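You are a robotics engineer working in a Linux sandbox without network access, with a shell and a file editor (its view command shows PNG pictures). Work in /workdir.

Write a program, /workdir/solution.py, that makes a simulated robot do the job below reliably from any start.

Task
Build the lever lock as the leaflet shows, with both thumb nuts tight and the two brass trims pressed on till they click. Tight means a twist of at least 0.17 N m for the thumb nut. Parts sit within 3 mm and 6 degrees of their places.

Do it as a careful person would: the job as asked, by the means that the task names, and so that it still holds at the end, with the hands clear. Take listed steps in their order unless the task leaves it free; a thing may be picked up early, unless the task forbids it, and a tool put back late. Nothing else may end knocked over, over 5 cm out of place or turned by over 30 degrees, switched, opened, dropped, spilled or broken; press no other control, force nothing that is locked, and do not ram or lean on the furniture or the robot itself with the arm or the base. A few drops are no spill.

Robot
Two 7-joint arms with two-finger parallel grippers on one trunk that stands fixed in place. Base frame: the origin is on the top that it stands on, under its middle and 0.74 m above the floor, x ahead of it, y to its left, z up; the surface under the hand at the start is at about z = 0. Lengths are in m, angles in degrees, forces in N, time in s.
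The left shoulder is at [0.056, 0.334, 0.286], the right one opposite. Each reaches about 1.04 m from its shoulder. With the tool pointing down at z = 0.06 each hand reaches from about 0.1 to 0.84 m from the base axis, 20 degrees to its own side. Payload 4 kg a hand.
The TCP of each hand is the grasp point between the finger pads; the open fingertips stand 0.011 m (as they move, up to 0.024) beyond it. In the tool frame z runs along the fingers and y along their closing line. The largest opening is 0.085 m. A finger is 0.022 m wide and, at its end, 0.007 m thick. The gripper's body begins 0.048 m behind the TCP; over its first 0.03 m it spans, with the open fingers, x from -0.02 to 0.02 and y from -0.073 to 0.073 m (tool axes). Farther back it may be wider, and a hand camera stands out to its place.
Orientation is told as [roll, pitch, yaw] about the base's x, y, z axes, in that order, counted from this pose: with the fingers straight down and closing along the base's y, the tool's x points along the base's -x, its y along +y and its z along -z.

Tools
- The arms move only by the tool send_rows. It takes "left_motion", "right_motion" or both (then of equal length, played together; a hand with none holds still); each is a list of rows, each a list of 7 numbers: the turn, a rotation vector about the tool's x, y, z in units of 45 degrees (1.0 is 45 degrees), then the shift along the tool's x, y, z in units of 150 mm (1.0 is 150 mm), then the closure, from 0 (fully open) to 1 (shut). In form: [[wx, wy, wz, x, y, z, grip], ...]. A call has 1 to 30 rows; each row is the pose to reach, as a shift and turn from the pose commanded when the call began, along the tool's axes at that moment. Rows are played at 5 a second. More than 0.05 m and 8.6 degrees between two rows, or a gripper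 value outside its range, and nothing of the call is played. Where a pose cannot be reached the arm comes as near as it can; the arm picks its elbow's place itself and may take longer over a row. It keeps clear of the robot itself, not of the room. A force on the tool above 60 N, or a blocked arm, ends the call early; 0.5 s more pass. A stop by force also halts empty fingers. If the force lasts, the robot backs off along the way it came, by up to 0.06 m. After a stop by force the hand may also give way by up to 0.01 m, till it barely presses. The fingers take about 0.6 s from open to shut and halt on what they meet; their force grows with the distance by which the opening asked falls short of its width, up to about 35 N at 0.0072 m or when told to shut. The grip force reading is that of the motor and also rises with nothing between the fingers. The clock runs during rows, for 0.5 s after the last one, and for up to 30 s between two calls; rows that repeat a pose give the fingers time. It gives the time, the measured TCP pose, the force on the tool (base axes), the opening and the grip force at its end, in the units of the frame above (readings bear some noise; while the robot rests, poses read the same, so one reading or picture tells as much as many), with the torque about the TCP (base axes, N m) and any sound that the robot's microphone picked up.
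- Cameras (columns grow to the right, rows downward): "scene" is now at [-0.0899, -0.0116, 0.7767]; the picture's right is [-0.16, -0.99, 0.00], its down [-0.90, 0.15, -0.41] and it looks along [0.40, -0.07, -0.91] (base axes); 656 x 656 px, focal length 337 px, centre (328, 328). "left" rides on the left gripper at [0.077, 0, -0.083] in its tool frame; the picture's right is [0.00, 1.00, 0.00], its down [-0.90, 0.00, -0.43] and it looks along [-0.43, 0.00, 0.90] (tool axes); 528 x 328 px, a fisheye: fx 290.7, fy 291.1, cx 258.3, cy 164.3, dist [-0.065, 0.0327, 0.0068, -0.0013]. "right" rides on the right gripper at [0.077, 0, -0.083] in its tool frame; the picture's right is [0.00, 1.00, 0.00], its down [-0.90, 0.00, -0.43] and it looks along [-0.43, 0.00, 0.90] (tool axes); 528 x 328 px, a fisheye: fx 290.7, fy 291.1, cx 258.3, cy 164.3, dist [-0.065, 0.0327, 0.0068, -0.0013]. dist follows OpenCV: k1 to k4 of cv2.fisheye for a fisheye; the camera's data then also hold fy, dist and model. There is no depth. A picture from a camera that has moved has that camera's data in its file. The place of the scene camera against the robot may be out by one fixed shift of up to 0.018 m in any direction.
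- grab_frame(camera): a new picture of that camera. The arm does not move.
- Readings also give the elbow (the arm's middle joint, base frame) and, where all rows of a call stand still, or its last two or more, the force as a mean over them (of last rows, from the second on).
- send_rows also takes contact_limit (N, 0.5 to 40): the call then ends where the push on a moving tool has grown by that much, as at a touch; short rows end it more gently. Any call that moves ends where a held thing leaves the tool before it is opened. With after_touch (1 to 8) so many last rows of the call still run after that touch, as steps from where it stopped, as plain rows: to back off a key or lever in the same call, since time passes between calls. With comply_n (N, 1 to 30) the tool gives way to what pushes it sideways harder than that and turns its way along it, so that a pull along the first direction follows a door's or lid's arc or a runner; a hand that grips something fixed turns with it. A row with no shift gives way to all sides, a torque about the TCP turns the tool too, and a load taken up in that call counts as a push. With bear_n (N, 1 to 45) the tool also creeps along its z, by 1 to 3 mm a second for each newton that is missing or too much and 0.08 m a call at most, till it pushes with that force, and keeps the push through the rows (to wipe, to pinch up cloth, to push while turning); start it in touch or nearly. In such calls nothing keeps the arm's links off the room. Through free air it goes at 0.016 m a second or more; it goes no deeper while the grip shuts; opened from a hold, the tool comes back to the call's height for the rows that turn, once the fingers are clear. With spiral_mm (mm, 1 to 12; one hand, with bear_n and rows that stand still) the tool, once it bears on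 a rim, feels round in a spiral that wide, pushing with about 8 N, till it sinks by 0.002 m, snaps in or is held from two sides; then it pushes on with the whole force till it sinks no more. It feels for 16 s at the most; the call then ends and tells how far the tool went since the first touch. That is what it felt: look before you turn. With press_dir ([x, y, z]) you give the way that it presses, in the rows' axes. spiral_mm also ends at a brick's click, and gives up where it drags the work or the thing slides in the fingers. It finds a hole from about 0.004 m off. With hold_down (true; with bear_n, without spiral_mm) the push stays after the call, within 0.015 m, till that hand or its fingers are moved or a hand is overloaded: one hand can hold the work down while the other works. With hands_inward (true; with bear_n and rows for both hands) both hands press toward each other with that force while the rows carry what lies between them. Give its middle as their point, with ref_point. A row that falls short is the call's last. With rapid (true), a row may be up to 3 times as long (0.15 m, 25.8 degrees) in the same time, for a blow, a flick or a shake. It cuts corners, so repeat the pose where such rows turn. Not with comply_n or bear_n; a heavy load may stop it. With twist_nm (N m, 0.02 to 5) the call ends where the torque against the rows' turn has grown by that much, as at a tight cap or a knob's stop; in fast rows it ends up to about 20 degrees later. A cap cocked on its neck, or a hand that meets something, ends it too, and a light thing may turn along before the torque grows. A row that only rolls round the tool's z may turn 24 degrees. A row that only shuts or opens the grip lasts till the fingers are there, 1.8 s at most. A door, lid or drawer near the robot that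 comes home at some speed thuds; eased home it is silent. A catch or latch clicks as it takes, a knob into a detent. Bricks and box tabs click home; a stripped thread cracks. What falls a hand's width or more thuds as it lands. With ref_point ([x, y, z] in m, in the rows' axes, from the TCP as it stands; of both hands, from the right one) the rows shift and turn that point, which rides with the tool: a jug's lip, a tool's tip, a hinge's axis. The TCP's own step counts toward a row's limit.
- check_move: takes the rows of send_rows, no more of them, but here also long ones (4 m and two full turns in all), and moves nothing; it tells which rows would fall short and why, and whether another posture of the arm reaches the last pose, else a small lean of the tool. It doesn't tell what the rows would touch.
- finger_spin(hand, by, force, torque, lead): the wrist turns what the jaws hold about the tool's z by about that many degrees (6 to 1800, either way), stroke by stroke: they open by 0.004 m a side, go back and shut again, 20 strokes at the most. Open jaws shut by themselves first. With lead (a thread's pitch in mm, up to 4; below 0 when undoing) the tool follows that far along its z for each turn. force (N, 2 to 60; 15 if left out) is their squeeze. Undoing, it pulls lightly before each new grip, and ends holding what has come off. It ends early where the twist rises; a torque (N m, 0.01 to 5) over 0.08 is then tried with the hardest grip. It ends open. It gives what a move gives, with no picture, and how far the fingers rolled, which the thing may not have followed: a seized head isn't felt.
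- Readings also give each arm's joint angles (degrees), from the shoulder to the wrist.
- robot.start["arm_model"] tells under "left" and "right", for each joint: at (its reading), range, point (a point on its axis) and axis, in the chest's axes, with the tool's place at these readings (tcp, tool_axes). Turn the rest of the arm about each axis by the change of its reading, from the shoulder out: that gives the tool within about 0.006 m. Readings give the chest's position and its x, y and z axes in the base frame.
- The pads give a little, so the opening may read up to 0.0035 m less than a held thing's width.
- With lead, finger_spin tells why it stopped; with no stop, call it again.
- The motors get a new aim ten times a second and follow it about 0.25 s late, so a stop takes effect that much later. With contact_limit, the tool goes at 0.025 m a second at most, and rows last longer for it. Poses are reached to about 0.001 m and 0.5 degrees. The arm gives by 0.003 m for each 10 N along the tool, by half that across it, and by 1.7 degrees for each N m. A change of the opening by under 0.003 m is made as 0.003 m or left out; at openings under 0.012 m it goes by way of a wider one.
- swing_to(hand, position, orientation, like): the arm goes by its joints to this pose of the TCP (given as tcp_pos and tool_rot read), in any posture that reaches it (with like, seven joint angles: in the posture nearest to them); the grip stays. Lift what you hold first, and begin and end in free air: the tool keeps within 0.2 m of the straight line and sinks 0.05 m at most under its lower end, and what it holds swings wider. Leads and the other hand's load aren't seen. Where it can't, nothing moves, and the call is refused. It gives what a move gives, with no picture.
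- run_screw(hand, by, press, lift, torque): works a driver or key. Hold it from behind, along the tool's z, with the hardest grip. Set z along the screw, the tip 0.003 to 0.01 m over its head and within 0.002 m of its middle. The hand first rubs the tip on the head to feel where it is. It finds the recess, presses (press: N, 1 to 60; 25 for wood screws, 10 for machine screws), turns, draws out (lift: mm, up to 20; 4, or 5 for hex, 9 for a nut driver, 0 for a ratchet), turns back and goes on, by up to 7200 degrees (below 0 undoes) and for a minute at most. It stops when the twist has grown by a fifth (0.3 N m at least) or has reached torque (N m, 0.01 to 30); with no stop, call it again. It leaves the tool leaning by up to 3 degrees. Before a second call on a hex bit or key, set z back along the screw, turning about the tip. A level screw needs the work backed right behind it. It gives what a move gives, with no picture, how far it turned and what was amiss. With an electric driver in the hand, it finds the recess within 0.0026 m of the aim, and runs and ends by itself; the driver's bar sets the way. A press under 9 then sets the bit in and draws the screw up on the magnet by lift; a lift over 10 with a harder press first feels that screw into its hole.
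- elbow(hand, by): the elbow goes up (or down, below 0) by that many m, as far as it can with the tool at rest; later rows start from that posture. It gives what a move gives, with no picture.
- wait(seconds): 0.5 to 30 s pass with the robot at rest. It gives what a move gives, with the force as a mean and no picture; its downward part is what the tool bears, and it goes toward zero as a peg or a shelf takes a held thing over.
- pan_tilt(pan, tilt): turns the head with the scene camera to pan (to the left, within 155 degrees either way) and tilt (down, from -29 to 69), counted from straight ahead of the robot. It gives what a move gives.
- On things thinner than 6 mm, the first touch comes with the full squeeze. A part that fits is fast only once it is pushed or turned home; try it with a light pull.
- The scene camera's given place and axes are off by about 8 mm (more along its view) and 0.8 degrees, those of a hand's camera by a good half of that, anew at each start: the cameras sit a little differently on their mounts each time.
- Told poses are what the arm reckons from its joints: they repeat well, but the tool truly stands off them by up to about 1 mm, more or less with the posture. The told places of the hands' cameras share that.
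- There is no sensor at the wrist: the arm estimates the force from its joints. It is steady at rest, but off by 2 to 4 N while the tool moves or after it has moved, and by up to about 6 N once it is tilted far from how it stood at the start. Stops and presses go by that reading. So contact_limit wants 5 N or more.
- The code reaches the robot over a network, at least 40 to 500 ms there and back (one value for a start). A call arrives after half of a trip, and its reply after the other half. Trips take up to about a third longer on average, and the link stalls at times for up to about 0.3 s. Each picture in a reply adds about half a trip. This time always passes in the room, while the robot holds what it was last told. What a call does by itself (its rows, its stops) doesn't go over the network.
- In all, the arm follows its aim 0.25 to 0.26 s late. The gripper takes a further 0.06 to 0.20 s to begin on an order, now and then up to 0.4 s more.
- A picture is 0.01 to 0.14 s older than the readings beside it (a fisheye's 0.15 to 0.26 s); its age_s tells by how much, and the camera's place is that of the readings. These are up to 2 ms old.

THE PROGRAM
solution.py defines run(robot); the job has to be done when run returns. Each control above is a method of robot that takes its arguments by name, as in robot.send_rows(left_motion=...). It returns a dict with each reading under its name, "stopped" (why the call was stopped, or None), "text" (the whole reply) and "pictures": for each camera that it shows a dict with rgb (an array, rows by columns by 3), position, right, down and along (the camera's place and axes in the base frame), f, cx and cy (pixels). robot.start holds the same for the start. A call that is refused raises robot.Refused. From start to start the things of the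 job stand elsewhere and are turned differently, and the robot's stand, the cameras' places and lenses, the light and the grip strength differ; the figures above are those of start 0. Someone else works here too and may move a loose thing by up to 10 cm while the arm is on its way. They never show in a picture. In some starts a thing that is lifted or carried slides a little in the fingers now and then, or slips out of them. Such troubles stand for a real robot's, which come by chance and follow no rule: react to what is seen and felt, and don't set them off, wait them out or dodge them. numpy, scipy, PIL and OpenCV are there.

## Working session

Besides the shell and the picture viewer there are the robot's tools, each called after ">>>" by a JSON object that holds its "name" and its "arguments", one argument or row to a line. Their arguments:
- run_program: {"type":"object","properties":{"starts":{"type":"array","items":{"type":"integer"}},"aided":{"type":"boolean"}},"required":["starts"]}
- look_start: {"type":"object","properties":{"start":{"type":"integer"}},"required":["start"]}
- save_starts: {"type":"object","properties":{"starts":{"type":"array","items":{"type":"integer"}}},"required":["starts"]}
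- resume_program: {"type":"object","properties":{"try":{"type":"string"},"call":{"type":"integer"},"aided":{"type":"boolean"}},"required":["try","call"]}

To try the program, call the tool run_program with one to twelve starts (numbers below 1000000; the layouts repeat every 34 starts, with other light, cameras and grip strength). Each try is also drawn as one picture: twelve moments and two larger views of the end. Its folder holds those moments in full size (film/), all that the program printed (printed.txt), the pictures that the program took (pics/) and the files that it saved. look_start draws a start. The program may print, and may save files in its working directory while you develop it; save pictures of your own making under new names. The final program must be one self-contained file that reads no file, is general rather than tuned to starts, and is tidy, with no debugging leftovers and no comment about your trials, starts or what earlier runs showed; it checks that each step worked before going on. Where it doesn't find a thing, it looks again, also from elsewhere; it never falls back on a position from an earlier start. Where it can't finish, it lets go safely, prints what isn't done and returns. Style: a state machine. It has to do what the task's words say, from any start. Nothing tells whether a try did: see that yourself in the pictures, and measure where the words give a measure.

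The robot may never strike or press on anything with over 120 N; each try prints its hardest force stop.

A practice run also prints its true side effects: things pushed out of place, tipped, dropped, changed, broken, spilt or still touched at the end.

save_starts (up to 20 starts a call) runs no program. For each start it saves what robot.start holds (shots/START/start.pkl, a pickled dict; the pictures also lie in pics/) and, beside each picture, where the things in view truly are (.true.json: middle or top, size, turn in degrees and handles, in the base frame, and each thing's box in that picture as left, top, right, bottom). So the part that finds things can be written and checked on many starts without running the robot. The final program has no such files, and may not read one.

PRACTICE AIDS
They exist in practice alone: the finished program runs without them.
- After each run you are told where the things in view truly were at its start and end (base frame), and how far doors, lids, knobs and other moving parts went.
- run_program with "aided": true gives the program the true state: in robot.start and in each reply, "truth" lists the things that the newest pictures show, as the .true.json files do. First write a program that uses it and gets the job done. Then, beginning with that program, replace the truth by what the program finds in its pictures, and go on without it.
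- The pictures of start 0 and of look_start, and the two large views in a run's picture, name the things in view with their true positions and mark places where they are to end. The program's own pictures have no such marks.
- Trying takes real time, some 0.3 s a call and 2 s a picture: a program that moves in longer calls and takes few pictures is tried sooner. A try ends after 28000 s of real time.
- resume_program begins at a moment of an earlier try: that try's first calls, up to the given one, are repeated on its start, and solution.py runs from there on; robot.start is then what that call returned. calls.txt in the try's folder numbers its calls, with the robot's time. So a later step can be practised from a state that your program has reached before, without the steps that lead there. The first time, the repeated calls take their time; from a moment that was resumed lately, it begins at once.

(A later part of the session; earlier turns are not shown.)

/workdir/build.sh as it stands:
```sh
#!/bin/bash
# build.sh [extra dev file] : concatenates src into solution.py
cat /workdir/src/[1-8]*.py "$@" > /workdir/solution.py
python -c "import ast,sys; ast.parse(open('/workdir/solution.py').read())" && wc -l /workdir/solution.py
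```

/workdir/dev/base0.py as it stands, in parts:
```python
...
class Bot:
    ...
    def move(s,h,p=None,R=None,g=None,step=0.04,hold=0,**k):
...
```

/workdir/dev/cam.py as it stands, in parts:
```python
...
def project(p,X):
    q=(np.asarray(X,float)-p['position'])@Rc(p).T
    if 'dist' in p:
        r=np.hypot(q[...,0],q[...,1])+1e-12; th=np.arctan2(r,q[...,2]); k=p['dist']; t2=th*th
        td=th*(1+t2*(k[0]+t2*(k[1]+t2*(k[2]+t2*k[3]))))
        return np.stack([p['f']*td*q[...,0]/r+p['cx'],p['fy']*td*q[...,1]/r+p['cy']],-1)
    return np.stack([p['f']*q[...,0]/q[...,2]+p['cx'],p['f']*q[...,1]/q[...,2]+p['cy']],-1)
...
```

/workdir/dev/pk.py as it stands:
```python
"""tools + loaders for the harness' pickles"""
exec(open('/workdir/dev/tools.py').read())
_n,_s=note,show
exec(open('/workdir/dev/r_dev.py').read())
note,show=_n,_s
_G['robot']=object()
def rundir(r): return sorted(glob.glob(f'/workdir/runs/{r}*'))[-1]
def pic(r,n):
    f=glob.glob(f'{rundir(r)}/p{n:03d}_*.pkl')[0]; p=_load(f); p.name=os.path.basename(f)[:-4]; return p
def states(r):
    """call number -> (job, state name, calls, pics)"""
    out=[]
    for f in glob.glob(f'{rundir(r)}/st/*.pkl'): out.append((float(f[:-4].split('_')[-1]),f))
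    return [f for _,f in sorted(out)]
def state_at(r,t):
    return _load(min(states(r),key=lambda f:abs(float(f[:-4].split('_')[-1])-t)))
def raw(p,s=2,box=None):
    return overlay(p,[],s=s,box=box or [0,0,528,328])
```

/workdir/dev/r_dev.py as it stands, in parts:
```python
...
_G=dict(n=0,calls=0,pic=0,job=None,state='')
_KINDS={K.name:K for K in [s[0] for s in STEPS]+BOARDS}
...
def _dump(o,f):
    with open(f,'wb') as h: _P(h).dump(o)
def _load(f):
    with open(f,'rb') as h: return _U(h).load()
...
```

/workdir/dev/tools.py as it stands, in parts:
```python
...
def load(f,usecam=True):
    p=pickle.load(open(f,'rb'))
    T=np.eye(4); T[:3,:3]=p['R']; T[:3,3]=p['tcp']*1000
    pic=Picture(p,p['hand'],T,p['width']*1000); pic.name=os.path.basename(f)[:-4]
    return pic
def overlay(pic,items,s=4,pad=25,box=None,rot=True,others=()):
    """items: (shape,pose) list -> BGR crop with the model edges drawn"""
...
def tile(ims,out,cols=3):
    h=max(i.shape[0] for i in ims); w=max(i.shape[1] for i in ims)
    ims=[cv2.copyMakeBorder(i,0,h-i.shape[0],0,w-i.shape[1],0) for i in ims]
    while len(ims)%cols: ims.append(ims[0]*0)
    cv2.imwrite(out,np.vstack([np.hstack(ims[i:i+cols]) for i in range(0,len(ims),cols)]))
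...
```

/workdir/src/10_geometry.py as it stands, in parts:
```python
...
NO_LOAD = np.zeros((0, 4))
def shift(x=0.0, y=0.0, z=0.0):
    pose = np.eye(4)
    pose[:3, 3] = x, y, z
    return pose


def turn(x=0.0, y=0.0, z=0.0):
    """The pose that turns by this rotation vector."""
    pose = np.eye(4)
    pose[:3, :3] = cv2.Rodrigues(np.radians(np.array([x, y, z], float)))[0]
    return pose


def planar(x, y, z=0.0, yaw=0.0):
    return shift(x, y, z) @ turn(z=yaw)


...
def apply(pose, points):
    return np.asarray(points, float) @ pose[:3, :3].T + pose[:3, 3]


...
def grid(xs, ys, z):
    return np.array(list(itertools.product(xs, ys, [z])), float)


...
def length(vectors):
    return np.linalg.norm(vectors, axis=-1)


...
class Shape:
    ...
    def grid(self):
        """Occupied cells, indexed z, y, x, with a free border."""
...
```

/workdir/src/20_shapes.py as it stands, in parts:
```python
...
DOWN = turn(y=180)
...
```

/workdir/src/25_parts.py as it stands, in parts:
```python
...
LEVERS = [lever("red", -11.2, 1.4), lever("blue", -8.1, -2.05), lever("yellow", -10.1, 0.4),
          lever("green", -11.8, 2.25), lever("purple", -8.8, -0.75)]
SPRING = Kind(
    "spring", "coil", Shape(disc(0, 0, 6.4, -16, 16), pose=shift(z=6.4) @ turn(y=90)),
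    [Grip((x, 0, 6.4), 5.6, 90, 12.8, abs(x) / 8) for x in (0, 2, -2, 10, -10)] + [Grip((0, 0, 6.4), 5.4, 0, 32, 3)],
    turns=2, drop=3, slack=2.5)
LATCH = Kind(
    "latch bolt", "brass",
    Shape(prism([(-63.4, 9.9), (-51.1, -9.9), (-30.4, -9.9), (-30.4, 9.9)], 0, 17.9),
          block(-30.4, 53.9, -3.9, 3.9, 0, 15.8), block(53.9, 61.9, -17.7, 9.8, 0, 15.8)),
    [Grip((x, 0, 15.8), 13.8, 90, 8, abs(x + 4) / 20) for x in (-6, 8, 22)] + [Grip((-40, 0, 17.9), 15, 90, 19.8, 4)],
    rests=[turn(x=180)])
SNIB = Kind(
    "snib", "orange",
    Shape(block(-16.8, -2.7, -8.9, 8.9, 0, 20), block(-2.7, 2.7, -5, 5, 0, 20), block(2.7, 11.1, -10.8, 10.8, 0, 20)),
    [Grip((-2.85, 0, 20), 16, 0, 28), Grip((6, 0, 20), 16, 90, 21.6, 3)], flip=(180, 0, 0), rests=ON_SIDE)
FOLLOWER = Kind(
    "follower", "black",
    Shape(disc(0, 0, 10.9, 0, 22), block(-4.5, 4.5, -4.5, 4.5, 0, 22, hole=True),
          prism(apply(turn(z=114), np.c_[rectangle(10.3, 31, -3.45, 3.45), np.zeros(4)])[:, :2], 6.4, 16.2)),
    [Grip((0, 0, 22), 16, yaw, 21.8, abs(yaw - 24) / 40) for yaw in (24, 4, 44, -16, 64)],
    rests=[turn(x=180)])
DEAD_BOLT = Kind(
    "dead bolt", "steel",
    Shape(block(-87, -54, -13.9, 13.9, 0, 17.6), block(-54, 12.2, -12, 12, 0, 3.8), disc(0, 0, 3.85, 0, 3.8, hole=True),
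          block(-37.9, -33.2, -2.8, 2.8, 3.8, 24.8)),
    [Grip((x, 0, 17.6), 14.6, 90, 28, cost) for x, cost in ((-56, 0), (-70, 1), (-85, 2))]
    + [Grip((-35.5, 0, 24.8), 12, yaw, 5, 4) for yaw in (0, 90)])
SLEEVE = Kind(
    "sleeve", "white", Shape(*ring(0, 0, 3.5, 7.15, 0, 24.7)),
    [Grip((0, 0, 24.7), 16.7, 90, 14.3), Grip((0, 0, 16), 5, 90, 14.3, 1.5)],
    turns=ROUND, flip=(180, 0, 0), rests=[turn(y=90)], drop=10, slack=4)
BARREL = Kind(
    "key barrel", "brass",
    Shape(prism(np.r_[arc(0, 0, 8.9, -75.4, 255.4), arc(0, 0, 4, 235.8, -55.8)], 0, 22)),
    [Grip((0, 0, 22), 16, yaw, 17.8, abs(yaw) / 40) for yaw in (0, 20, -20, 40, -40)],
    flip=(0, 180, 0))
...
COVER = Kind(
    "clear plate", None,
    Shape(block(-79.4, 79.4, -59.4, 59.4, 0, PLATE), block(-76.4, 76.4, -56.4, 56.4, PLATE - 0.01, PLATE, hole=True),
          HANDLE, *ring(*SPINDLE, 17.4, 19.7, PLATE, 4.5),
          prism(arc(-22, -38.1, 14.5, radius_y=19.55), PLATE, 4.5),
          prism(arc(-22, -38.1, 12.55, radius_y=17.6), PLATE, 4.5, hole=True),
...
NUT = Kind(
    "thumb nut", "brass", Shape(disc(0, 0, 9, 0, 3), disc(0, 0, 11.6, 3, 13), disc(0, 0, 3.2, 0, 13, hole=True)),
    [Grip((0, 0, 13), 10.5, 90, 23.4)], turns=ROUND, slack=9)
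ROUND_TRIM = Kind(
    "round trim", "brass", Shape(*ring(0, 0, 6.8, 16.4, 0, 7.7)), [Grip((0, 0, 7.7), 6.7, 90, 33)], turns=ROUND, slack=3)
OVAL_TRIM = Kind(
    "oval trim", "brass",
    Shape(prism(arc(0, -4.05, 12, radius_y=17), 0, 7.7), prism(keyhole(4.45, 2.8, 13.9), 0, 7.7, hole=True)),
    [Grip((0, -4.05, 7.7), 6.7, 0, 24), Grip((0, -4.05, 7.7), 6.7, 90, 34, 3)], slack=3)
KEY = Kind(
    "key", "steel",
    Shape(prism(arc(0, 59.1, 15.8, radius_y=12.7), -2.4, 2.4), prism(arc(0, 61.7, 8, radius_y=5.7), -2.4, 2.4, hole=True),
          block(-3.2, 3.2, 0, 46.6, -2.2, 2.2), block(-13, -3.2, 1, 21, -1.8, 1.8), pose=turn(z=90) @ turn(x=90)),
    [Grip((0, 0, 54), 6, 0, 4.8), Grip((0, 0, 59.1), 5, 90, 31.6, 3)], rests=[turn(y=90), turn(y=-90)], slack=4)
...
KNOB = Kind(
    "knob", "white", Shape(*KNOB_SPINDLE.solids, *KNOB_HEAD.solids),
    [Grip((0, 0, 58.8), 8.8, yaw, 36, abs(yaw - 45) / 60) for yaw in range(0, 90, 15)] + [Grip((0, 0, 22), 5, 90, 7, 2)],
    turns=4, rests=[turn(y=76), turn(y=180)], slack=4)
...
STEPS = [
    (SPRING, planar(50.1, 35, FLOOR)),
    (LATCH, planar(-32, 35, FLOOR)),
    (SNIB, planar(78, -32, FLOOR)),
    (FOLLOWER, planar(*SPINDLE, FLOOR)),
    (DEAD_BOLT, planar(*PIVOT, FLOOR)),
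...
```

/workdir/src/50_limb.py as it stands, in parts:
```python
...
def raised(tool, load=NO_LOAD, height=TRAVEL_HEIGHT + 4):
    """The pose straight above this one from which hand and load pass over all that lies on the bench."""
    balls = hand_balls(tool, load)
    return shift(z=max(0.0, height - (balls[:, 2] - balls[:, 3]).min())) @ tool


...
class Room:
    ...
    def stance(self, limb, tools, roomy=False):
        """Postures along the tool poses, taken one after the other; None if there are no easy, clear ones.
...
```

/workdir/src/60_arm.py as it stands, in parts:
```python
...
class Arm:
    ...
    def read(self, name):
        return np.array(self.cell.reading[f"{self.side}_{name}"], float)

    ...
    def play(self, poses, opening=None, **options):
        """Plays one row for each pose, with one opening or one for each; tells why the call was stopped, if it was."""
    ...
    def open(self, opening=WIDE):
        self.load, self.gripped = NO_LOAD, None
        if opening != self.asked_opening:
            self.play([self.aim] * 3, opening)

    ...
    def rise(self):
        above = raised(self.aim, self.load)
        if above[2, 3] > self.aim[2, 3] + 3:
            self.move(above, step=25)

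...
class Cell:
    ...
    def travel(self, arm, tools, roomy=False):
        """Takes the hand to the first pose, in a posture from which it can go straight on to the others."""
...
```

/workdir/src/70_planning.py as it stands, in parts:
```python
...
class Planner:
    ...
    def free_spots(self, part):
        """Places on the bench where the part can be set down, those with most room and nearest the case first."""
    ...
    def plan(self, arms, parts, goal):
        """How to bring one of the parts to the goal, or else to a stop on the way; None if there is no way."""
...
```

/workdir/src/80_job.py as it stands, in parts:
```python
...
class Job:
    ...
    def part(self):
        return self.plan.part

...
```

View /workdir/v/m.png

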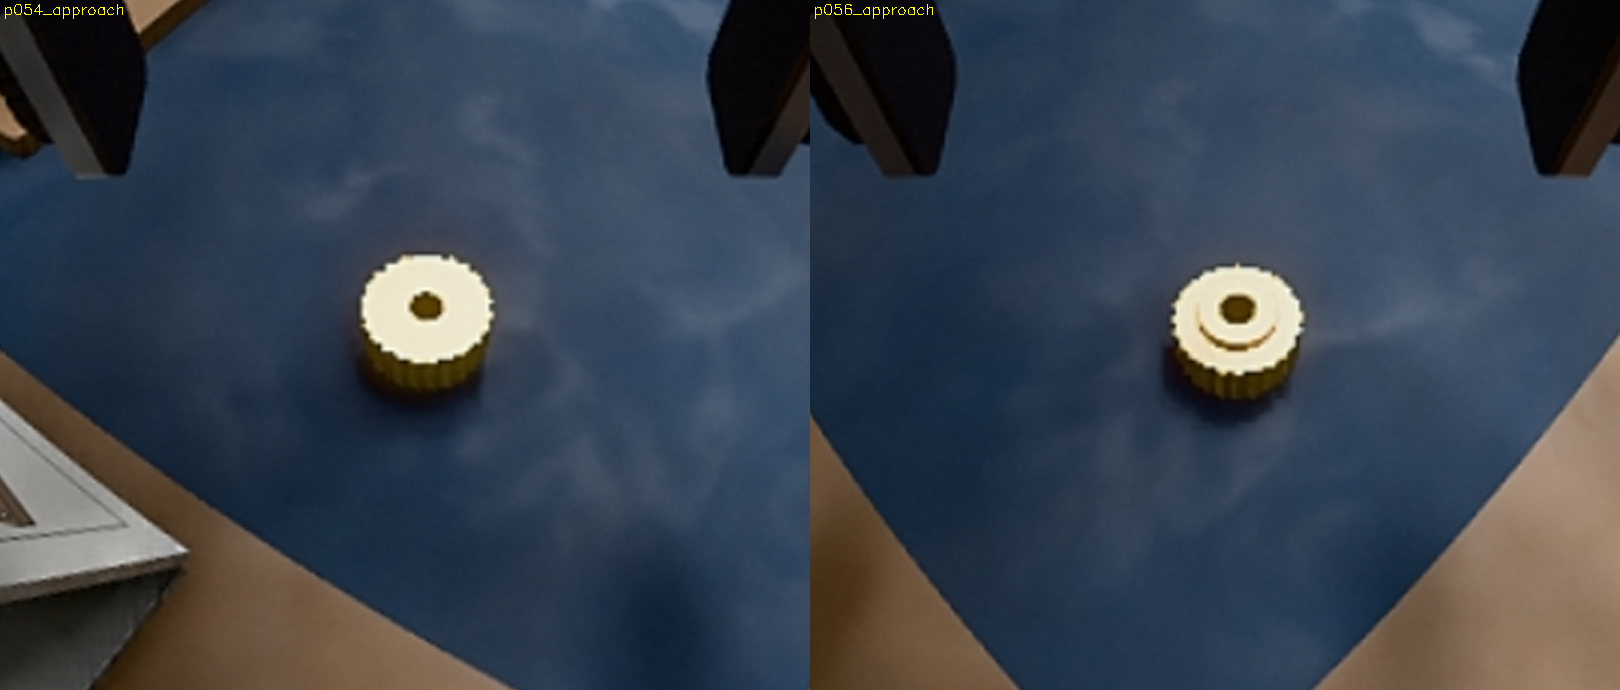

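```bash
cd /workdir
cat > dev/r_drop.py <<'EOF'


def _viewing(job):
    arm, cell = job.arm, job.cell
    other = cell.other(arm); s = 1 if arm.side == 'left' else -1
    def facing(p, sign, roll):
        return shift(*p) @ turn(x=-90 * sign) @ turn(z=roll)
    def go(a, tools):
        for t in tools:
            try:
                cell.travel(a, [t]); return True
            except NoWay as e: note('noway', e)
    x = 380
    go(arm, [planar(x, s * 260, 330, yaw) @ DOWN for yaw in (0, 180)])
    if not go(other, [facing((x, -s * 70, 300), s, r) for r in (-90 * s, 90 * s, 0, 180)]): return
    other.open()
    tips = other.aim
    for k, tools in enumerate(([planar(x, s * 70, 350, yaw) @ DOWN for yaw in (0, 180)], [planar(x, s * 70, 350, yaw) @ DOWN for yaw in (90, -90)],
                               [facing((x, s * 110, 300), -s, r) for r in (90 * s, -90 * s, 0, 180)])):
        if go(arm, tools):
            p = other.look(); _dump((p, arm.tool @ job.plan.held, job.kind.name), 'view_%s_%d.pkl' % (job.kind.name.replace(' ', ''), k))

def _experiment(robot):
    start = int(os.getcwd().split('start')[-1]); rng = np.random.default_rng(start)
    job = Job(robot); _G['job'] = job
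    state = job.find_case
    while state != job.choose: state = state()
    bench = job.bench
    view = start in (28,)
    order = ([KEY, NUT, OVAL_TRIM, ROUND_TRIM, FOLLOWER, KNOB] if view else
             [LEVERS[0], KEY, NUT, BARREL, LEVERS[1], FOLLOWER, SNIB, LEVERS[2], OVAL_TRIM, LATCH, SLEEVE, LEVERS[3], KNOB, DEAD_BOLT, ROUND_TRIM, SPRING, LEVERS[4], NUT, COVER])
    places = dict(STEPS); done = []
    for n, kind in enumerate(order):
        Job.step = property(lambda self: (kind, places[kind]))
        job.tries.clear(); job.lost = None
        try:
            state = job.choose
            while state != job.carry: state = state()
            arm = job.arm
            if view: _viewing(job)
            where = 'bench' if view else ('here', 'case', 'bench')[(n + start) % 3] if kind not in LEVERS + [KEY] else ('here', 'case', 'here')[(n + start) % 3]
            spot = {'here': job.part.middle + np.r_[rng.normal(0, 8, 2), 0], 'bench': job.planner.free_spots(job.part)[0],
                    'case': apply(bench.case, [rng.uniform(-60, 60), rng.uniform(-45, 45), 0])}[where]
            for _ in range(30):
                tool = planar(*spot[:2], 0, rng.uniform(-180, 180) if where != 'here' else 0) @ turn(*rng.normal(0, 14, 2), 0) @ shift(*-job.plan.take.tool[:3, 3]) @ job.plan.take.tool
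                tool = raised(tool, arm.load)
                if job.cell.room.stance(arm.limb, [tool]): break
            job.cell.travel(arm, [tool])
            if where != 'case': arm.move(shift(z=-rng.uniform(10, 45)) @ tool, step=15)
            lost = arm.tool @ job.plan.held
            arm.load, arm.gripped = NO_LOAD, None
            arm.play([arm.aim] * 6, arm.opening + 12)
        except Slipped as e:
            note('real slip', e); where = 'slip'; lost = job.arm.tool @ job.plan.held
        except (Trouble, Stuck) as e:
            note('skip', kind.name, e)
            if job.arm.gripped: job.arm.open()
            continue
        bench.loose.remove(job.part); job.arm.rise()
        spots = bench.spots(); pics = []; truths = []
        def look(spots, h, avoid=()):
            try: p, _ = job.lookout.look(spots, h, avoid, sight=1.9 * h + 30)
            except NoWay as e: note('no look', e); return
            pics.append(p); truths.append(_G['last'].get('truth'))
        look(spots[length((spots - lost[:3, 3])[:, :2]) < 130], 190)
        names = {LATCH: 'latch bolt', SPRING: 'latch spring', FOLLOWER: 'latch follower', SNIB: 'snib slide', SLEEVE: 'spacer sleeve', COVER: 'clear lock plate', KNOB: 'spindle knob', KEY: 'lever key', ROUND_TRIM: 'rose', OVAL_TRIM: 'shield'}
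        name = names.get(kind, kind.name)
        things = truths[0]['things'] if isinstance(truths[0], dict) else truths[0]
        cands = [t for t in things or [] if name in t['name']]
        t = min(cands, key=lambda t: length(np.array(t['centre']) * 1000 - lost[:3, 3]), default=None)
        at = np.array(t['centre']) * 1000 if t else np.r_[lost[:2, 3], 20]
        note('drop', kind.name, where, 'from', lost[:3, 3], 'moved', length((at - apply(lost, kind.middle))[:2]), t and (t['centre'], t['yaw'], t['tilt']))
        if length(at[:2]) < 1000 and at[2] > -20:
            for k in range(2): look(at + grid((-25, 0, 25), (-25, 0, 25), 0), 130, [p.eye for p in pics[1:]])
        _dump(dict(pics=pics, truths=truths, true=t, kind=kind, lost=lost, where=where, bench=bench), 'drop%02d.pkl' % n)
        if t: bench.refuted.clear()

def run(robot):
    _G['robot'] = robot
    try: _experiment(robot)
    except Exception: note(traceback.format_exc()); print(traceback.format_exc()[-900:])
EOF
python - <<'EOF'
import json,glob
d=json.load(open(glob.glob('/workdir/shots/28/pics/*scene.true.json')[0])); print(d.keys()); print(d['things'][0])
print({t['name'] for f in glob.glob('/workdir/shots/*/pics/*.true.json') for t in json.load(open(f))['things']})
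EOF
./build.sh dev/r_dev.py dev/r_drop.py
```

```text
dict_keys(['time_s', 'things'])
{'name': 'latch bolt', 'centre': [0.218, 0.053, 0.009], 'size': [0.125, 0.028, 0.018], 'yaw': 77.0, 'tilt': 0, 'foot_top_z': [0.0, 0.018], 'box': [269, 345, 309, 358]}
{'blue lever plate', 'key barrel', 'red lever plate', 'yellow lever plate', 'clear lock plate', 'purple lever plate', 'spindle knob', 'latch bolt', 'green lever plate', 'spacer sleeve', 'latch follower', 'dead bolt', 'lever key', 'snib slide', 'latch spring'}
2364 /workdir/solution.py
```

>>> {"name": "run_program", "arguments": {
  "starts": [28,6,25,12],
  "aided": true
}}

```text
start 28: the program ran to its end; ended at 489 s after 190 calls; force stops 0; side effects: none; picture: runs/023_start28/film.png
truly, at the start (base frame, m): latch bolt middle [0.218, 0.053, 0.009], turned 77.0 degrees; latch spring middle [0.28, 0.051, 0.007], turned -44.0 degrees; latch follower middle [0.208, -0.062, 0.011], turned 142.0 degrees; snib slide middle [0.138, 0.178, 0.01], turned -120.0 degrees; dead bolt middle [0.282, -0.086, 0.012], turned 80.0 degrees; red lever plate middle [0.427, 0.191, 0.018], turned 5.0 degrees; blue lever plate middle [0.525, 0.143, 0.018], turned 5.0 degrees; yellow lever plate middle [0.333, 0.183, 0.018], turned 5.0 degrees; green lever plate middle [0.338, 0.128, 0.018], turned 5.0 degrees; purple lever plate middle [0.431, 0.135, 0.018], turned 5.0 degrees; key barrel middle [0.045, 0.118, 0.011], turned -26.0 degrees; spacer sleeve middle [0.683, 0.256, 0.013], turned -132.0 degrees; spacer sleeve middle [0.539, -0.039, 0.013], turned 117.0 degrees; clear lock plate middle [0.709, -0.093, 0.009], turned -52.0 degrees; spindle knob middle [0.715, 0.071, 0.034], turned 78.0 degrees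; lever key middle [0.619, 0.175, 0.044], turned 1.0 degrees
truly, at the end (base frame, m): latch bolt middle [0.218, 0.053, 0.009], turned 77.0 degrees; latch spring middle [0.28, 0.051, 0.007], turned -44.0 degrees; latch follower middle [0.798, -0.346, 0.01], turned 169.0 degrees; snib slide middle [0.138, 0.178, 0.01], turned -120.0 degrees; dead bolt middle [0.282, -0.086, 0.012], turned 80.0 degrees; red lever plate middle [0.427, 0.191, 0.018], turned 5.0 degrees; blue lever plate middle [0.525, 0.143, 0.018], turned 5.0 degrees; yellow lever plate middle [0.333, 0.183, 0.018], turned 5.0 degrees; green lever plate middle [0.338, 0.128, 0.018], turned 5.0 degrees; purple lever plate middle [0.431, 0.135, 0.018], turned 5.0 degrees; key barrel middle [0.045, 0.118, 0.011], turned -26.0 degrees; spacer sleeve middle [0.539, -0.039, 0.013], turned 117.0 degrees; clear lock plate middle [0.709, -0.093, 0.009], turned -52.0 degrees; spindle knob middle [0.507, -0.189, 0.012], turned 139.0 degrees; lever key middle [0.434, -0.131, 0.003], turned -172.0 degrees; thumb nut middle [0.118, -0.03, 0.007], turned 72.0 degrees
solution.py:2294: UserWarning: Gimbal lock detected. Setting third angle to zero since it is not possible to uniquely determine all angles.
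  cell.travel(a, [t]); return True

start 6: the program ran to its end; ended at 864 s after 436 calls; force stops 0; side effects: lock nut on the floor; picture: runs/023_start6/film.png
truly, at the start (base frame, m): latch bolt middle [0.317, 0.114, 0.009], turned -136.0 degrees; latch spring middle [0.355, -0.352, 0.007], turned -131.0 degrees; latch follower middle [0.116, 0.233, 0.011], turned 59.0 degrees; snib slide middle [0.277, 0.015, 0.01], turned 146.0 degrees; dead bolt middle [0.103, 0.171, 0.012], turned -4.0 degrees; red lever plate middle [0.484, -0.112, 0.018], turned -94.0 degrees; blue lever plate middle [0.421, -0.201, 0.018], turned -94.0 degrees; yellow lever plate middle [0.492, -0.018, 0.018], turned -94.0 degrees; green lever plate middle [0.436, -0.014, 0.018], turned -94.0 degrees; purple lever plate middle [0.428, -0.108, 0.018], turned -94.0 degrees; key barrel middle [0.222, 0.11, 0.011], turned -39.0 degrees; spacer sleeve middle [0.173, -0.122, 0.013], turned 64.0 degrees; spacer sleeve middle [0.363, -0.236, 0.013], turned -58.0 degrees; clear lock plate middle [0.216, -0.391, 0.009], turned -126.0 degrees; spindle knob middle [0.458, -0.48, 0.034], turned -22.0 degrees; lever key middle [0.471, -0.315, 0.044], turned -90.0 degrees
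truly, at the end (base frame, m): latch bolt middle [0.313, 0.116, 0.008], turned -106.0 degrees; latch spring middle [0.159, -0.19, 0.007], turned 57.0 degrees; latch follower middle [0.116, 0.233, 0.011], turned 59.0 degrees; snib slide middle [0.258, -0.011, 0.014], turned 175.0 degrees; dead bolt middle [0.116, -0.004, 0.012], turned 154.0 degrees; red lever plate middle [0.512, -0.117, 0.007], turned -94.0 degrees; blue lever plate middle [0.258, -0.131, 0.029], turned -114.0 degrees; yellow lever plate middle [0.32, -0.141, 0.032], turned 102.0 degrees; green lever plate middle [0.438, -0.035, 0.018], turned -93.0 degrees; purple lever plate middle [0.316, -0.042, 0.035], turned -123.0 degrees; key barrel middle [0.28, 0.13, 0.009], turned -107.0 degrees; spacer sleeve middle [0.289, -0.045, 0.035], turned 10.0 degrees; spacer sleeve middle [0.363, -0.236, 0.013], turned -58.0 degrees; clear lock plate middle [0.214, -0.378, 0.009], turned -124.0 degrees; spindle knob middle [0.422, -0.467, 0.012], turned -79.0 degrees; lever key middle [0.26, -0.098, 0.029], turned -72.0 degrees

start 25: the program ran to its end; ended at 201 s after 90 calls; force stops 0; side effects: none; picture: runs/023_start25/film.png
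truly, at the start (base frame, m): latch bolt middle [0.172, 0.238, 0.009], turned 176.0 degrees; latch spring middle [0.225, -0.255, 0.007], turned 126.0 degrees; latch follower middle [0.377, 0.189, 0.011], turned -157.0 degrees; snib slide middle [0.194, -0.004, 0.01], turned 127.0 degrees; dead bolt middle [0.11, -0.004, 0.012], turned -160.0 degrees; red lever plate middle [0.477, -0.099, 0.018], turned -93.0 degrees; blue lever plate middle [0.416, -0.19, 0.018], turned -93.0 degrees; yellow lever plate middle [0.482, -0.005, 0.018], turned -93.0 degrees; green lever plate middle [0.426, -0.003, 0.018], turned -93.0 degrees; purple lever plate middle [0.421, -0.096, 0.018], turned -93.0 degrees; key barrel middle [0.159, -0.101, 0.011], turned 86.0 degrees; spacer sleeve middle [0.296, -0.266, 0.013], turned -114.0 degrees; spacer sleeve middle [0.527, -0.421, 0.013], turned -180.0 degrees; clear lock plate middle [0.248, -0.381, 0.009], turned -80.0 degrees; spindle knob middle [0.576, -0.421, 0.034], turned 40.0 degrees; lever key middle [0.464, -0.313, 0.044], turned -82.0 degrees
truly, at the end (base frame, m): latch bolt middle [0.172, 0.238, 0.009], turned 176.0 degrees; latch spring middle [0.225, -0.255, 0.007], turned 126.0 degrees; latch follower middle [0.377, 0.189, 0.011], turned -157.0 degrees; snib slide middle [0.194, -0.004, 0.01], turned 127.0 degrees; dead bolt middle [0.11, -0.004, 0.012], turned -160.0 degrees; red lever plate middle [0.364, -0.442, 0.002], turned 106.0 degrees; blue lever plate middle [0.418, -0.191, 0.018], turned -90.0 degrees; yellow lever plate middle [0.482, -0.005, 0.018], turned -93.0 degrees; green lever plate middle [0.426, -0.003, 0.018], turned -93.0 degrees; purple lever plate middle [0.421, -0.096, 0.018], turned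 -93.0 degrees; key barrel middle [0.078, -0.082, 0.011], turned 93.0 degrees; spacer sleeve middle [0.296, -0.266, 0.013], turned -114.0 degrees; spacer sleeve middle [0.527, -0.421, 0.013], turned -180.0 degrees; clear lock plate middle [0.248, -0.381, 0.009], turned -80.0 degrees; spindle knob middle [0.576, -0.421, 0.034], turned 40.0 degrees; lever key middle [0.498, -0.28, 0.003], turned 20.0 degrees
~~~~~~~~~^^^^^^^
  File "solution.py", line 2348, in _experiment
    look(spots[length((spots - lost[:3, 3])[:, :2]) < 130], 190)
    ~~~~^^^^^^^^^^^^^^^^^^^^^^^^^^^^^^^^^^^^^^^^^^^^^^^^^^^^^^^^
  File "solution.py", line 2345, in look
    try: p, _ = job.lookout.look(spots, h, avoid, sight=1.9 * h + 30)
                ~~~~~~~~~~~~~~~~^^^^^^^^^^^^^^^^^^^^^^^^^^^^^^^^^^^^^
  File "solution.py", line 1575, in look
    self.cell.travel(arm, [tool], roomy=True)
    ~~~~~~~~~~~~~~~~^^^^^^^^^^^^^^^^^^^^^^^^^
  File "solution.py", line 1497, in travel
    arm.swing(stops[-1], tools[0])
    ~~~~~~~~~^^^^^^^^^^^^^^^^^^^^^
  File "solution.py", line 1439, in swing
    raise Trouble(f"the {self.side} arm was stopped on its way: {reply['stopped']}")
<run_path>.Trouble: the left arm was stopped on its way: stopped (left hand): the held thing left the tool; the commanded pose is now the measured one

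start 12: the program ran to its end; ended at 792 s after 387 calls; force stops 0; side effects: none; picture: runs/023_start12/film.png
truly, at the start (base frame, m): latch bolt middle [0.142, 0.069, 0.009], turned -87.0 degrees; latch spring middle [0.692, 0.225, 0.007], turned -147.0 degrees; latch follower middle [0.041, -0.114, 0.011], turned 103.0 degrees; snib slide middle [0.206, -0.094, 0.01], turned -116.0 degrees; dead bolt middle [0.279, -0.087, 0.012], turned 73.0 degrees; red lever plate middle [0.383, 0.177, 0.018], turned 10.0 degrees; blue lever plate middle [0.485, 0.139, 0.018], turned 10.0 degrees; yellow lever plate middle [0.29, 0.161, 0.018], turned 10.0 degrees; green lever plate middle [0.3, 0.106, 0.018], turned 10.0 degrees; purple lever plate middle [0.392, 0.122, 0.018], turned 10.0 degrees; key barrel middle [0.295, -0.204, 0.011], turned 133.0 degrees; spacer sleeve middle [0.733, 0.04, 0.013], turned -13.0 degrees; spacer sleeve middle [0.372, -0.1, 0.013], turned -154.0 degrees; clear lock plate middle [0.632, -0.105, 0.009], turned 99.0 degrees; spindle knob middle [0.75, 0.194, 0.034], turned -155.0 degrees; lever key middle [0.598, 0.163, 0.044], turned -1.0 degrees
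truly, at the end (base frame, m):
```

```bash
cd /workdir; for k in 28 6 25 12; do echo == $k; stat -c '%w %y' runs/023_start$k/log.txt | cut -c12-19,47-56; grep -E 'drop|slip|skip|noway|no look|Trace|!!' runs/023_start$k/log.txt | grep -v "thud'" | cut -c1-170; done; ls runs/023_start28/view*
```

```text
== 28
01:44:04 01:51:39.
25 91s noway swing_to was refused: it found no way there; nothing moved
34 123s noway the left hand does not reach there
34 123s noway the left hand does not reach there
34 123s noway the left hand does not reach there
34 123s noway the left hand does not reach there
45 154s drop key bench from [403.55 -181.78 77.87] moved 54.27 ([0.434, -0.131, 0.003], -172.0, 90)
64 194s noway the left hand does not reach there
64 194s noway the left hand does not reach there
64 194s noway the left hand does not reach there
64 194s noway the left hand does not reach there
71 208s drop thumb nut bench from [409.49 -174.04 103.31] moved 3.16 None
89 237s noway swing_to was refused: it found no way there; nothing moved
97 266s noway the left hand does not reach there
97 266s noway the left hand does not reach there
97 266s noway the left hand does not reach there
97 266s noway the left hand does not reach there
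108 295s drop oval trim bench from [385.66 -172.96 101.16] moved 5.24 None
128 338s noway the left hand does not reach there
128 338s noway the left hand does not reach there
128 338s noway the left hand does not reach there
128 338s noway the left hand does not reach there
135 361s drop round trim bench from [396.24 -161.14 109.30] moved 1.02 None
151 395s noway the left hand does not reach there
151 395s noway the left hand does not reach there
151 395s noway the left hand does not reach there
151 395s noway the left hand does not reach there
153 400s skip follower swing_to was refused: it found no way there; nothing moved
166 427s noway swing_to was refused: it found no way there; nothing moved
173 452s noway the left hand does not reach there
173 452s noway the left hand does not reach there
173 452s noway the left hand does not reach there
173 452s noway the left hand does not reach there
184 482s drop knob bench from [556.24 -168.49 99.13] moved 38.27 ([0.507, -0.189, 0.012], 139.0, 76)
== 6
01:44:04 01:55:29.
26 94s drop red lever here from [490.85 -134.03 99.91] moved 19.68 ([0.512, -0.117, 0.007], -94.0, 26)
48 134s drop key case from [240.06 -51.68 121.86] moved 45.25 ([0.262, -0.101, 0.029], -101.0, 97)
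66 170s real slip it slipped out of the right hand
69 173s drop thumb nut slip from [133.01 -185.23 123.65] moved 2.71 None
91 214s drop key barrel here from [245.05 104.93 82.22] moved 46.74 ([0.28, 0.13, 0.009], -107.0, 90)
114 253s drop blue lever case from [255.60 -143.13 121.01] moved 9.23 ([0.258, -0.13, 0.029], -117.0, 11)
120 260s skip follower the right hand finds no way there
137 287s drop snib here from [269.10 20.94 79.87] moved 35.26 ([0.258, -0.011, 0.014], 175.0, 90)
158 332s drop yellow lever case from [322.52 -129.49 122.75] moved 12.81 ([0.322, -0.134, 0.029], 100.0, 9)
193 409s drop oval trim bench from [129.27 -189.53 78.95] moved 3.97 None
218 452s drop latch bolt here from [313.69 127.69 95.32] moved 14.38 ([0.313, 0.116, 0.008], -106.0, 179)
240 497s drop sleeve case from [289.51 -79.27 118.33] moved 21.99 ([0.288, -0.056, 0.035], -7.0, 180)
263 541s drop green lever here from [432.92 -54.74 90.65] moved 4.08 ([0.438, -0.035, 0.018], -93.0, 0)
295 598s drop knob here from [456.79 -507.76 92.10] moved 42.59 ([0.422, -0.467, 0.012], -79.0, 76)
318 649s drop dead bolt case from [180.82 -78.56 120.81] moved 133.40 ([0.116, -0.004, 0.012], 154.0, 0)
341 688s drop round trim bench from [160.07 -100.17 106.94] moved 0.51 None
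365 732s drop spring here from [361.04 -364.14 80.25] moved 264.43 ([0.159, -0.19, 0.007], 57.0, 0)
385 767s drop purple lever case from [335.55 -97.51 125.03] moved 41.21 ([0.316, -0.042, 0.035], -123.0, 90)
408 809s drop thumb nut bench from [160.11 -98.41 102.42] moved 0.85 None
431 856s drop clear plate here from [211.11 -379.18 116.95] moved 4.49 ([0.214, -0.378, 0.009], -124.0, 0)
== 25
01:44:02 01:47:40.
22 90s skip red lever swing_to was refused: it found no way there; nothing moved
40 123s drop key here from [442.88 -297.27 84.20] moved 49.44 ([0.498, -0.28, 0.003], 20.0, 90)
62 155s drop thumb nut here from [385.23 137.45 96.80] moved 1.13 None
79 183s skip key barrel the left hand finds no way there
89 200s real slip it slipped out of the left hand
90 201s !! swing_to stopped (left hand): the held thing left the tool; the commanded pose is now the measured one []
90 201s Traceback (most recent call last):
== 12
01:44:04 01:55:16.
32 112s drop red lever here from [418.65 195.79 105.86] moved 31.97 ([0.398, 0.225, 0.002], -1.0, 180)
52 151s drop key case from [458.77 -82.83 124.67] moved 22.16 ([0.472, -0.052, 0.042], -28.0, 119)
65 188s skip thumb nut the right hand finds no way there
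84 227s drop key barrel here from [282.50 -192.37 85.97] moved 1.58 None
105 269s drop blue lever case from [421.21 -36.18 126.97] moved 19.52 None
121 298s skip follower the left hand finds no way there
122 300s skip snib the left hand finds no way there
141 341s drop yellow lever case from [486.37 -13.78 126.51] moved 19.52 None
164 375s drop oval trim bench from [439.52 -177.73 99.07] moved 5.35 None
188 416s drop latch bolt here from [129.10 100.10 102.12] moved 2.29 None
210 453s drop sleeve case from [367.03 33.72 121.23] moved 3.26 None
237 500s drop green lever here from [325.29 100.00 122.97] moved 18.73 None
270 558s drop knob here from [769.58 173.00 108.84] moved 13.06 None
291 599s drop dead bolt case from [391.53 -61.69 126.46] moved 31.24 None
309 631s real slip it slipped out of the right hand
312 635s drop round trim slip from [241.37 158.78 120.80] moved 0.05 None
333 678s drop spring here from [700.16 208.00 79.14] moved 1.27 None
343 700s skip purple lever the left arm cannot make way
360 746s drop thumb nut bench from [372.62 -161.31 84.92] moved 1.61 None
382 786s drop clear plate here from [651.27 -89.55 119.43] moved 3.27 None
runs/023_start28/view_key_0.pkl
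runs/023_start28/view_key_1.pkl
runs/023_start28/view_knob_0.pkl
runs/023_start28/view_knob_1.pkl
runs/023_start28/view_ovaltrim_0.pkl
runs/023_start28/view_ovaltrim_1.pkl
```

```bash
cd /workdir
cat > /tmp/a.py <<'EOF'
exec(open('/workdir/dev/pk.py').read())
ims=[]
for f in sorted(glob.glob('/workdir/runs/023_start28/view*')):
    p,T,name=_load(f); K=_KINDS[name]; p.name=os.path.basename(f)
    c=p.project(apply(T,K.middle)); box=[*np.round(c-(60,75)).astype(int),*(np.round(c-(60,75)).astype(int)+(120,150))]
    ims.append(overlay(p,[],4,box=box,rot=False))
tile(ims,'/workdir/v/m.png',3)
EOF
OMP_NUM_THREADS=1 python /tmp/a.py; for k in 6 25 12; do grep -B6 -A2 'real slip' runs/023_start$k/log.txt | cut -c1-140; done; awk '/^#(8[5-9]|90) /{print; p=1; next} /^#/{p=0} p&&/left_tcp_pos|left_width|heard|stopped|left_gripper/{printf "%s | ", substr($0,6,40)} p&&/chest axes/{print ""}' runs/023_start25/text.txt | cut -c1-200
```

```text
48 134s drop key case from [240.06 -51.68 121.86] moved 45.25 ([0.262, -0.101, 0.029], -101.0, 97)
54 142s plan thumb nut right 0.02 True 0.00 0.00 0.01 0.01
59 151s close look 0.89 [0.01 -0.66 0.00] [-0.00 0.00 7.86]
62 157s down [-0.21 0.30 -0.69] 33.40 33.60
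63 159s closed 23.20 23.40 [-1.00 -0.40 2.50]
66 170s !! swing_to stopped (right hand): the held thing left the tool; the commanded pose is now the measured one ['heard: thud']
66 170s real slip it slipped out of the right hand
67 172s !! swing_to None ['heard: thud, thud']
69 173s drop thumb nut slip from [133.01 -185.23 123.65] moved 2.71 None
78 181s plan key barrel left 0.64 True 0.00 0.00 0.03 0.11
79 183s skip key barrel the left hand finds no way there
79 183s plan blue lever left 0.97 True 0.00 0.00 0.10 0.87
83 189s close look 0.82 [-0.14 1.00 0.00] [-0.00 0.00 0.03]
86 195s down [0.49 0.29 -0.24] 36 36.40
87 197s closed 26.00 26 [0.20 0.20 0.20]
89 200s real slip it slipped out of the left hand
90 201s !! swing_to stopped (left hand): the held thing left the tool; the commanded pose is now the measured one []
90 201s Traceback (most recent call last):
291 599s drop dead bolt case from [391.53 -61.69 126.46] moved 31.24 None
296 604s plan round trim right 0.03 True 0.00 0.00 0.01 0.01
302 615s close look 0.84 [0.70 -0.33 0.00] [-0.00 0.00 -8.62]
305 624s down [-0.05 -0.10 0.02] 43 42.80
306 625s closed 33.60 33 [1.30 1.00 0.10]
309 631s !! swing_to stopped (right hand): the held thing left the tool; the commanded pose is now the measured one ['heard: thud']
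309 631s real slip it slipped out of the right hand
312 635s drop round trim slip from [241.37 158.78 120.80] moved 0.05 None
317 640s plan spring left 7.39 True 0.00 0.00 0.10 6.09
#85 send_rows {}
tcp_pos: [0.4166, -0.174, 0.0508] | width: 0.0364 | gripper_force: 0.1 | 
#86 send_rows {'contact_limit': 6}
tcp_pos: [0.417, -0.1731, 0.0365] | width: 0.0364 | gripper_force: 0.0 | 
#87 send_rows {}
tcp_pos: [0.417, -0.1731, 0.0366] | width: 0.026 | gripper_force: 32.6 | 
#88 send_rows {}
tcp_pos: [0.4167, -0.1738, 0.057] | width: 0.026 | gripper_force: 33.3 | 
#89 send_rows {}
tcp_pos: [0.417, -0.1739, 0.1403] | width: 0.0148 | gripper_force: 2.6 | 
#90 swing_to {'hand': 'left', 'position': [0.45, -0.193, 0.19], 'orientation': [0.0, 14.999999999999982, 90.0], 'like': [48.50437287156321, 43.9318731252453, -0.016958107629404064, 64.59301229665365, 
tcp_pos: [0.4165, -0.1739, 0.1403] | width: 0.0 | gripper_force: 24.3 | 
ed (left hand): the held thing left the  | 
```

View /workdir/v/m.png

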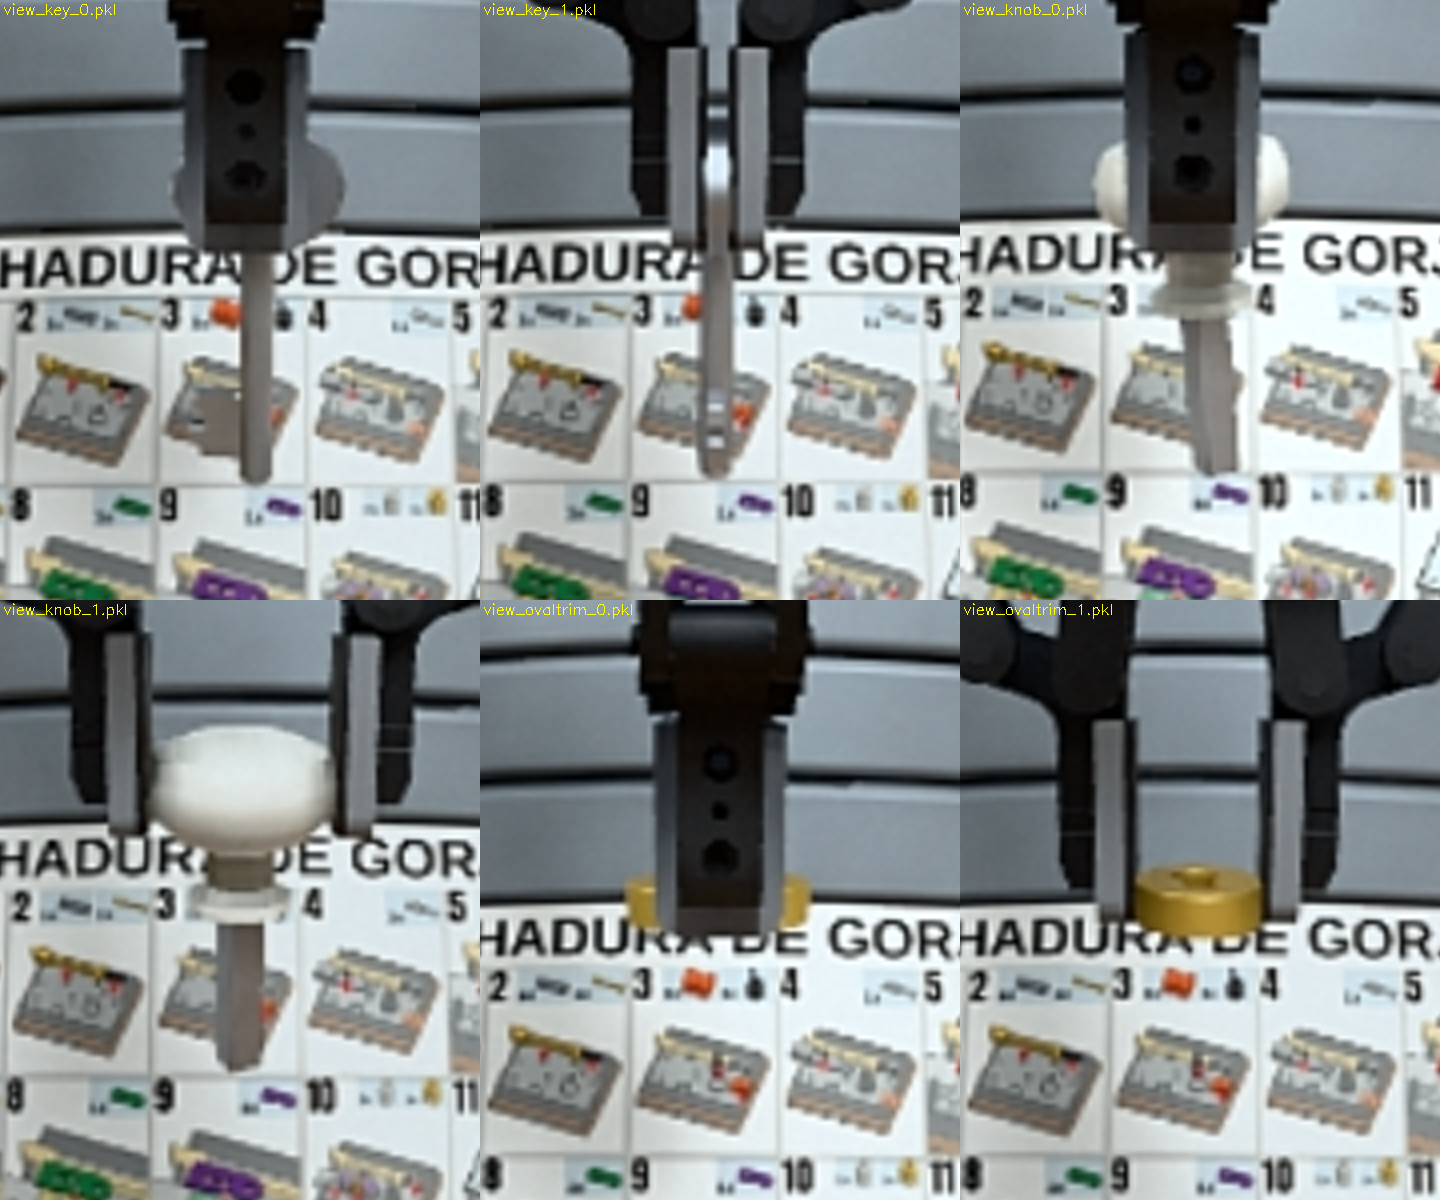

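View /workdir/runs/023_start12/film.png

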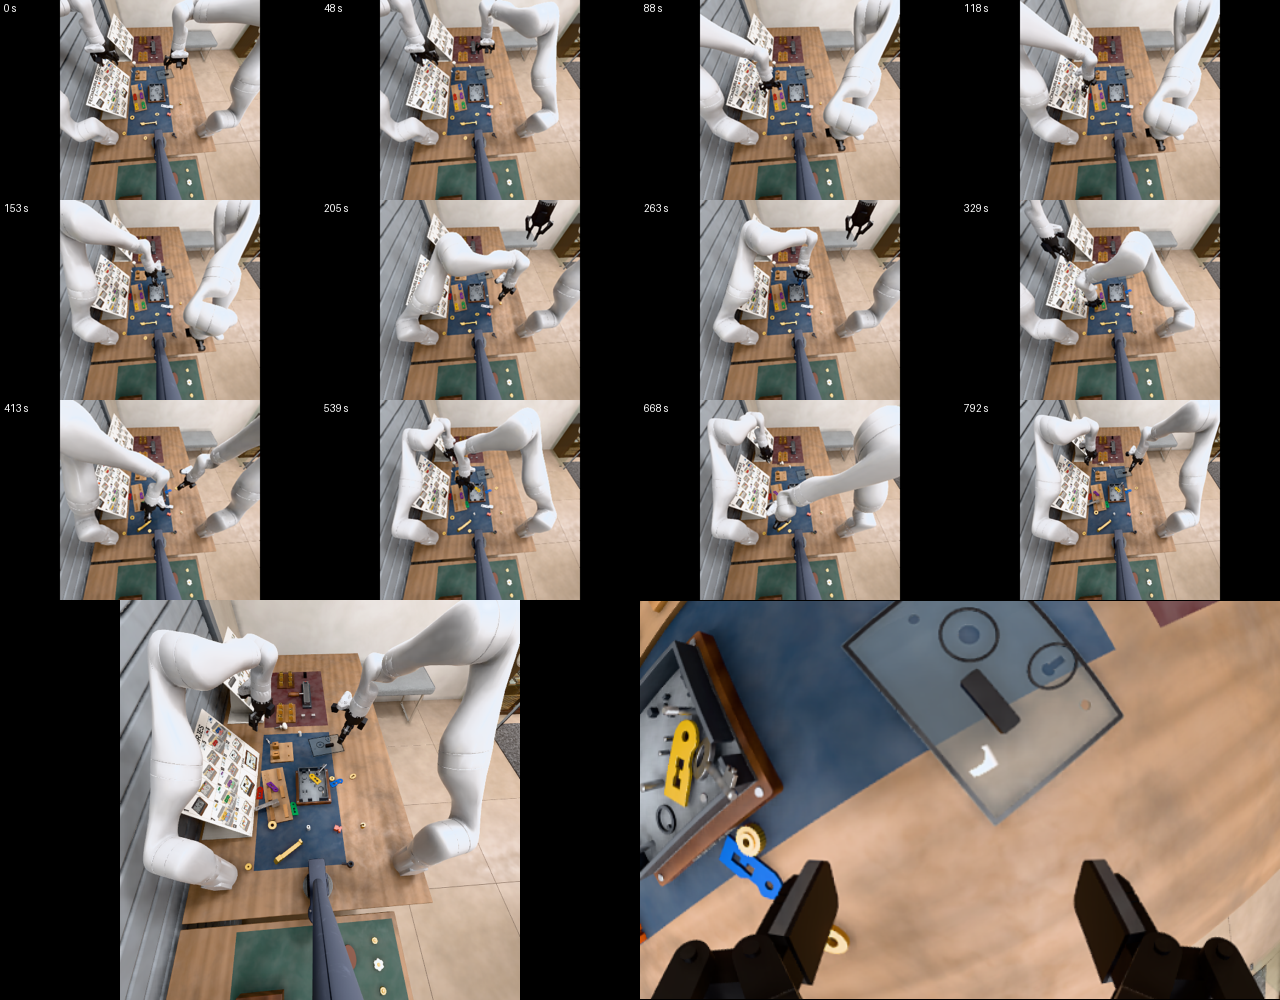

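```bash
cd /workdir && cat > /tmp/a.py <<'EOF'
exec(open('/workdir/dev/pk.py').read())
ims=[]
for f in sorted(glob.glob('/workdir/runs/023_start*/drop*')):
    d=_load(f); t=d['true']; p=d['pics'][min(1,len(d['pics'])-1)]
    at=np.array(t['centre'])*1000 if t else np.r_[apply(d['lost'],d['kind'].middle)[:2],15]
    p.name=f.split('start')[1].replace('/drop','_')[:-4]+' '+d['kind'].name
    c=np.round(p.project(at)-65).astype(int)
    ims.append(overlay(p,[],1.7,box=[*c,*(c+130)],rot=True))
tile(ims,'/workdir/v/m.png',9); print(len(ims))
EOF
OMP_NUM_THREADS=1 python /tmp/a.py
```

```text
40
```

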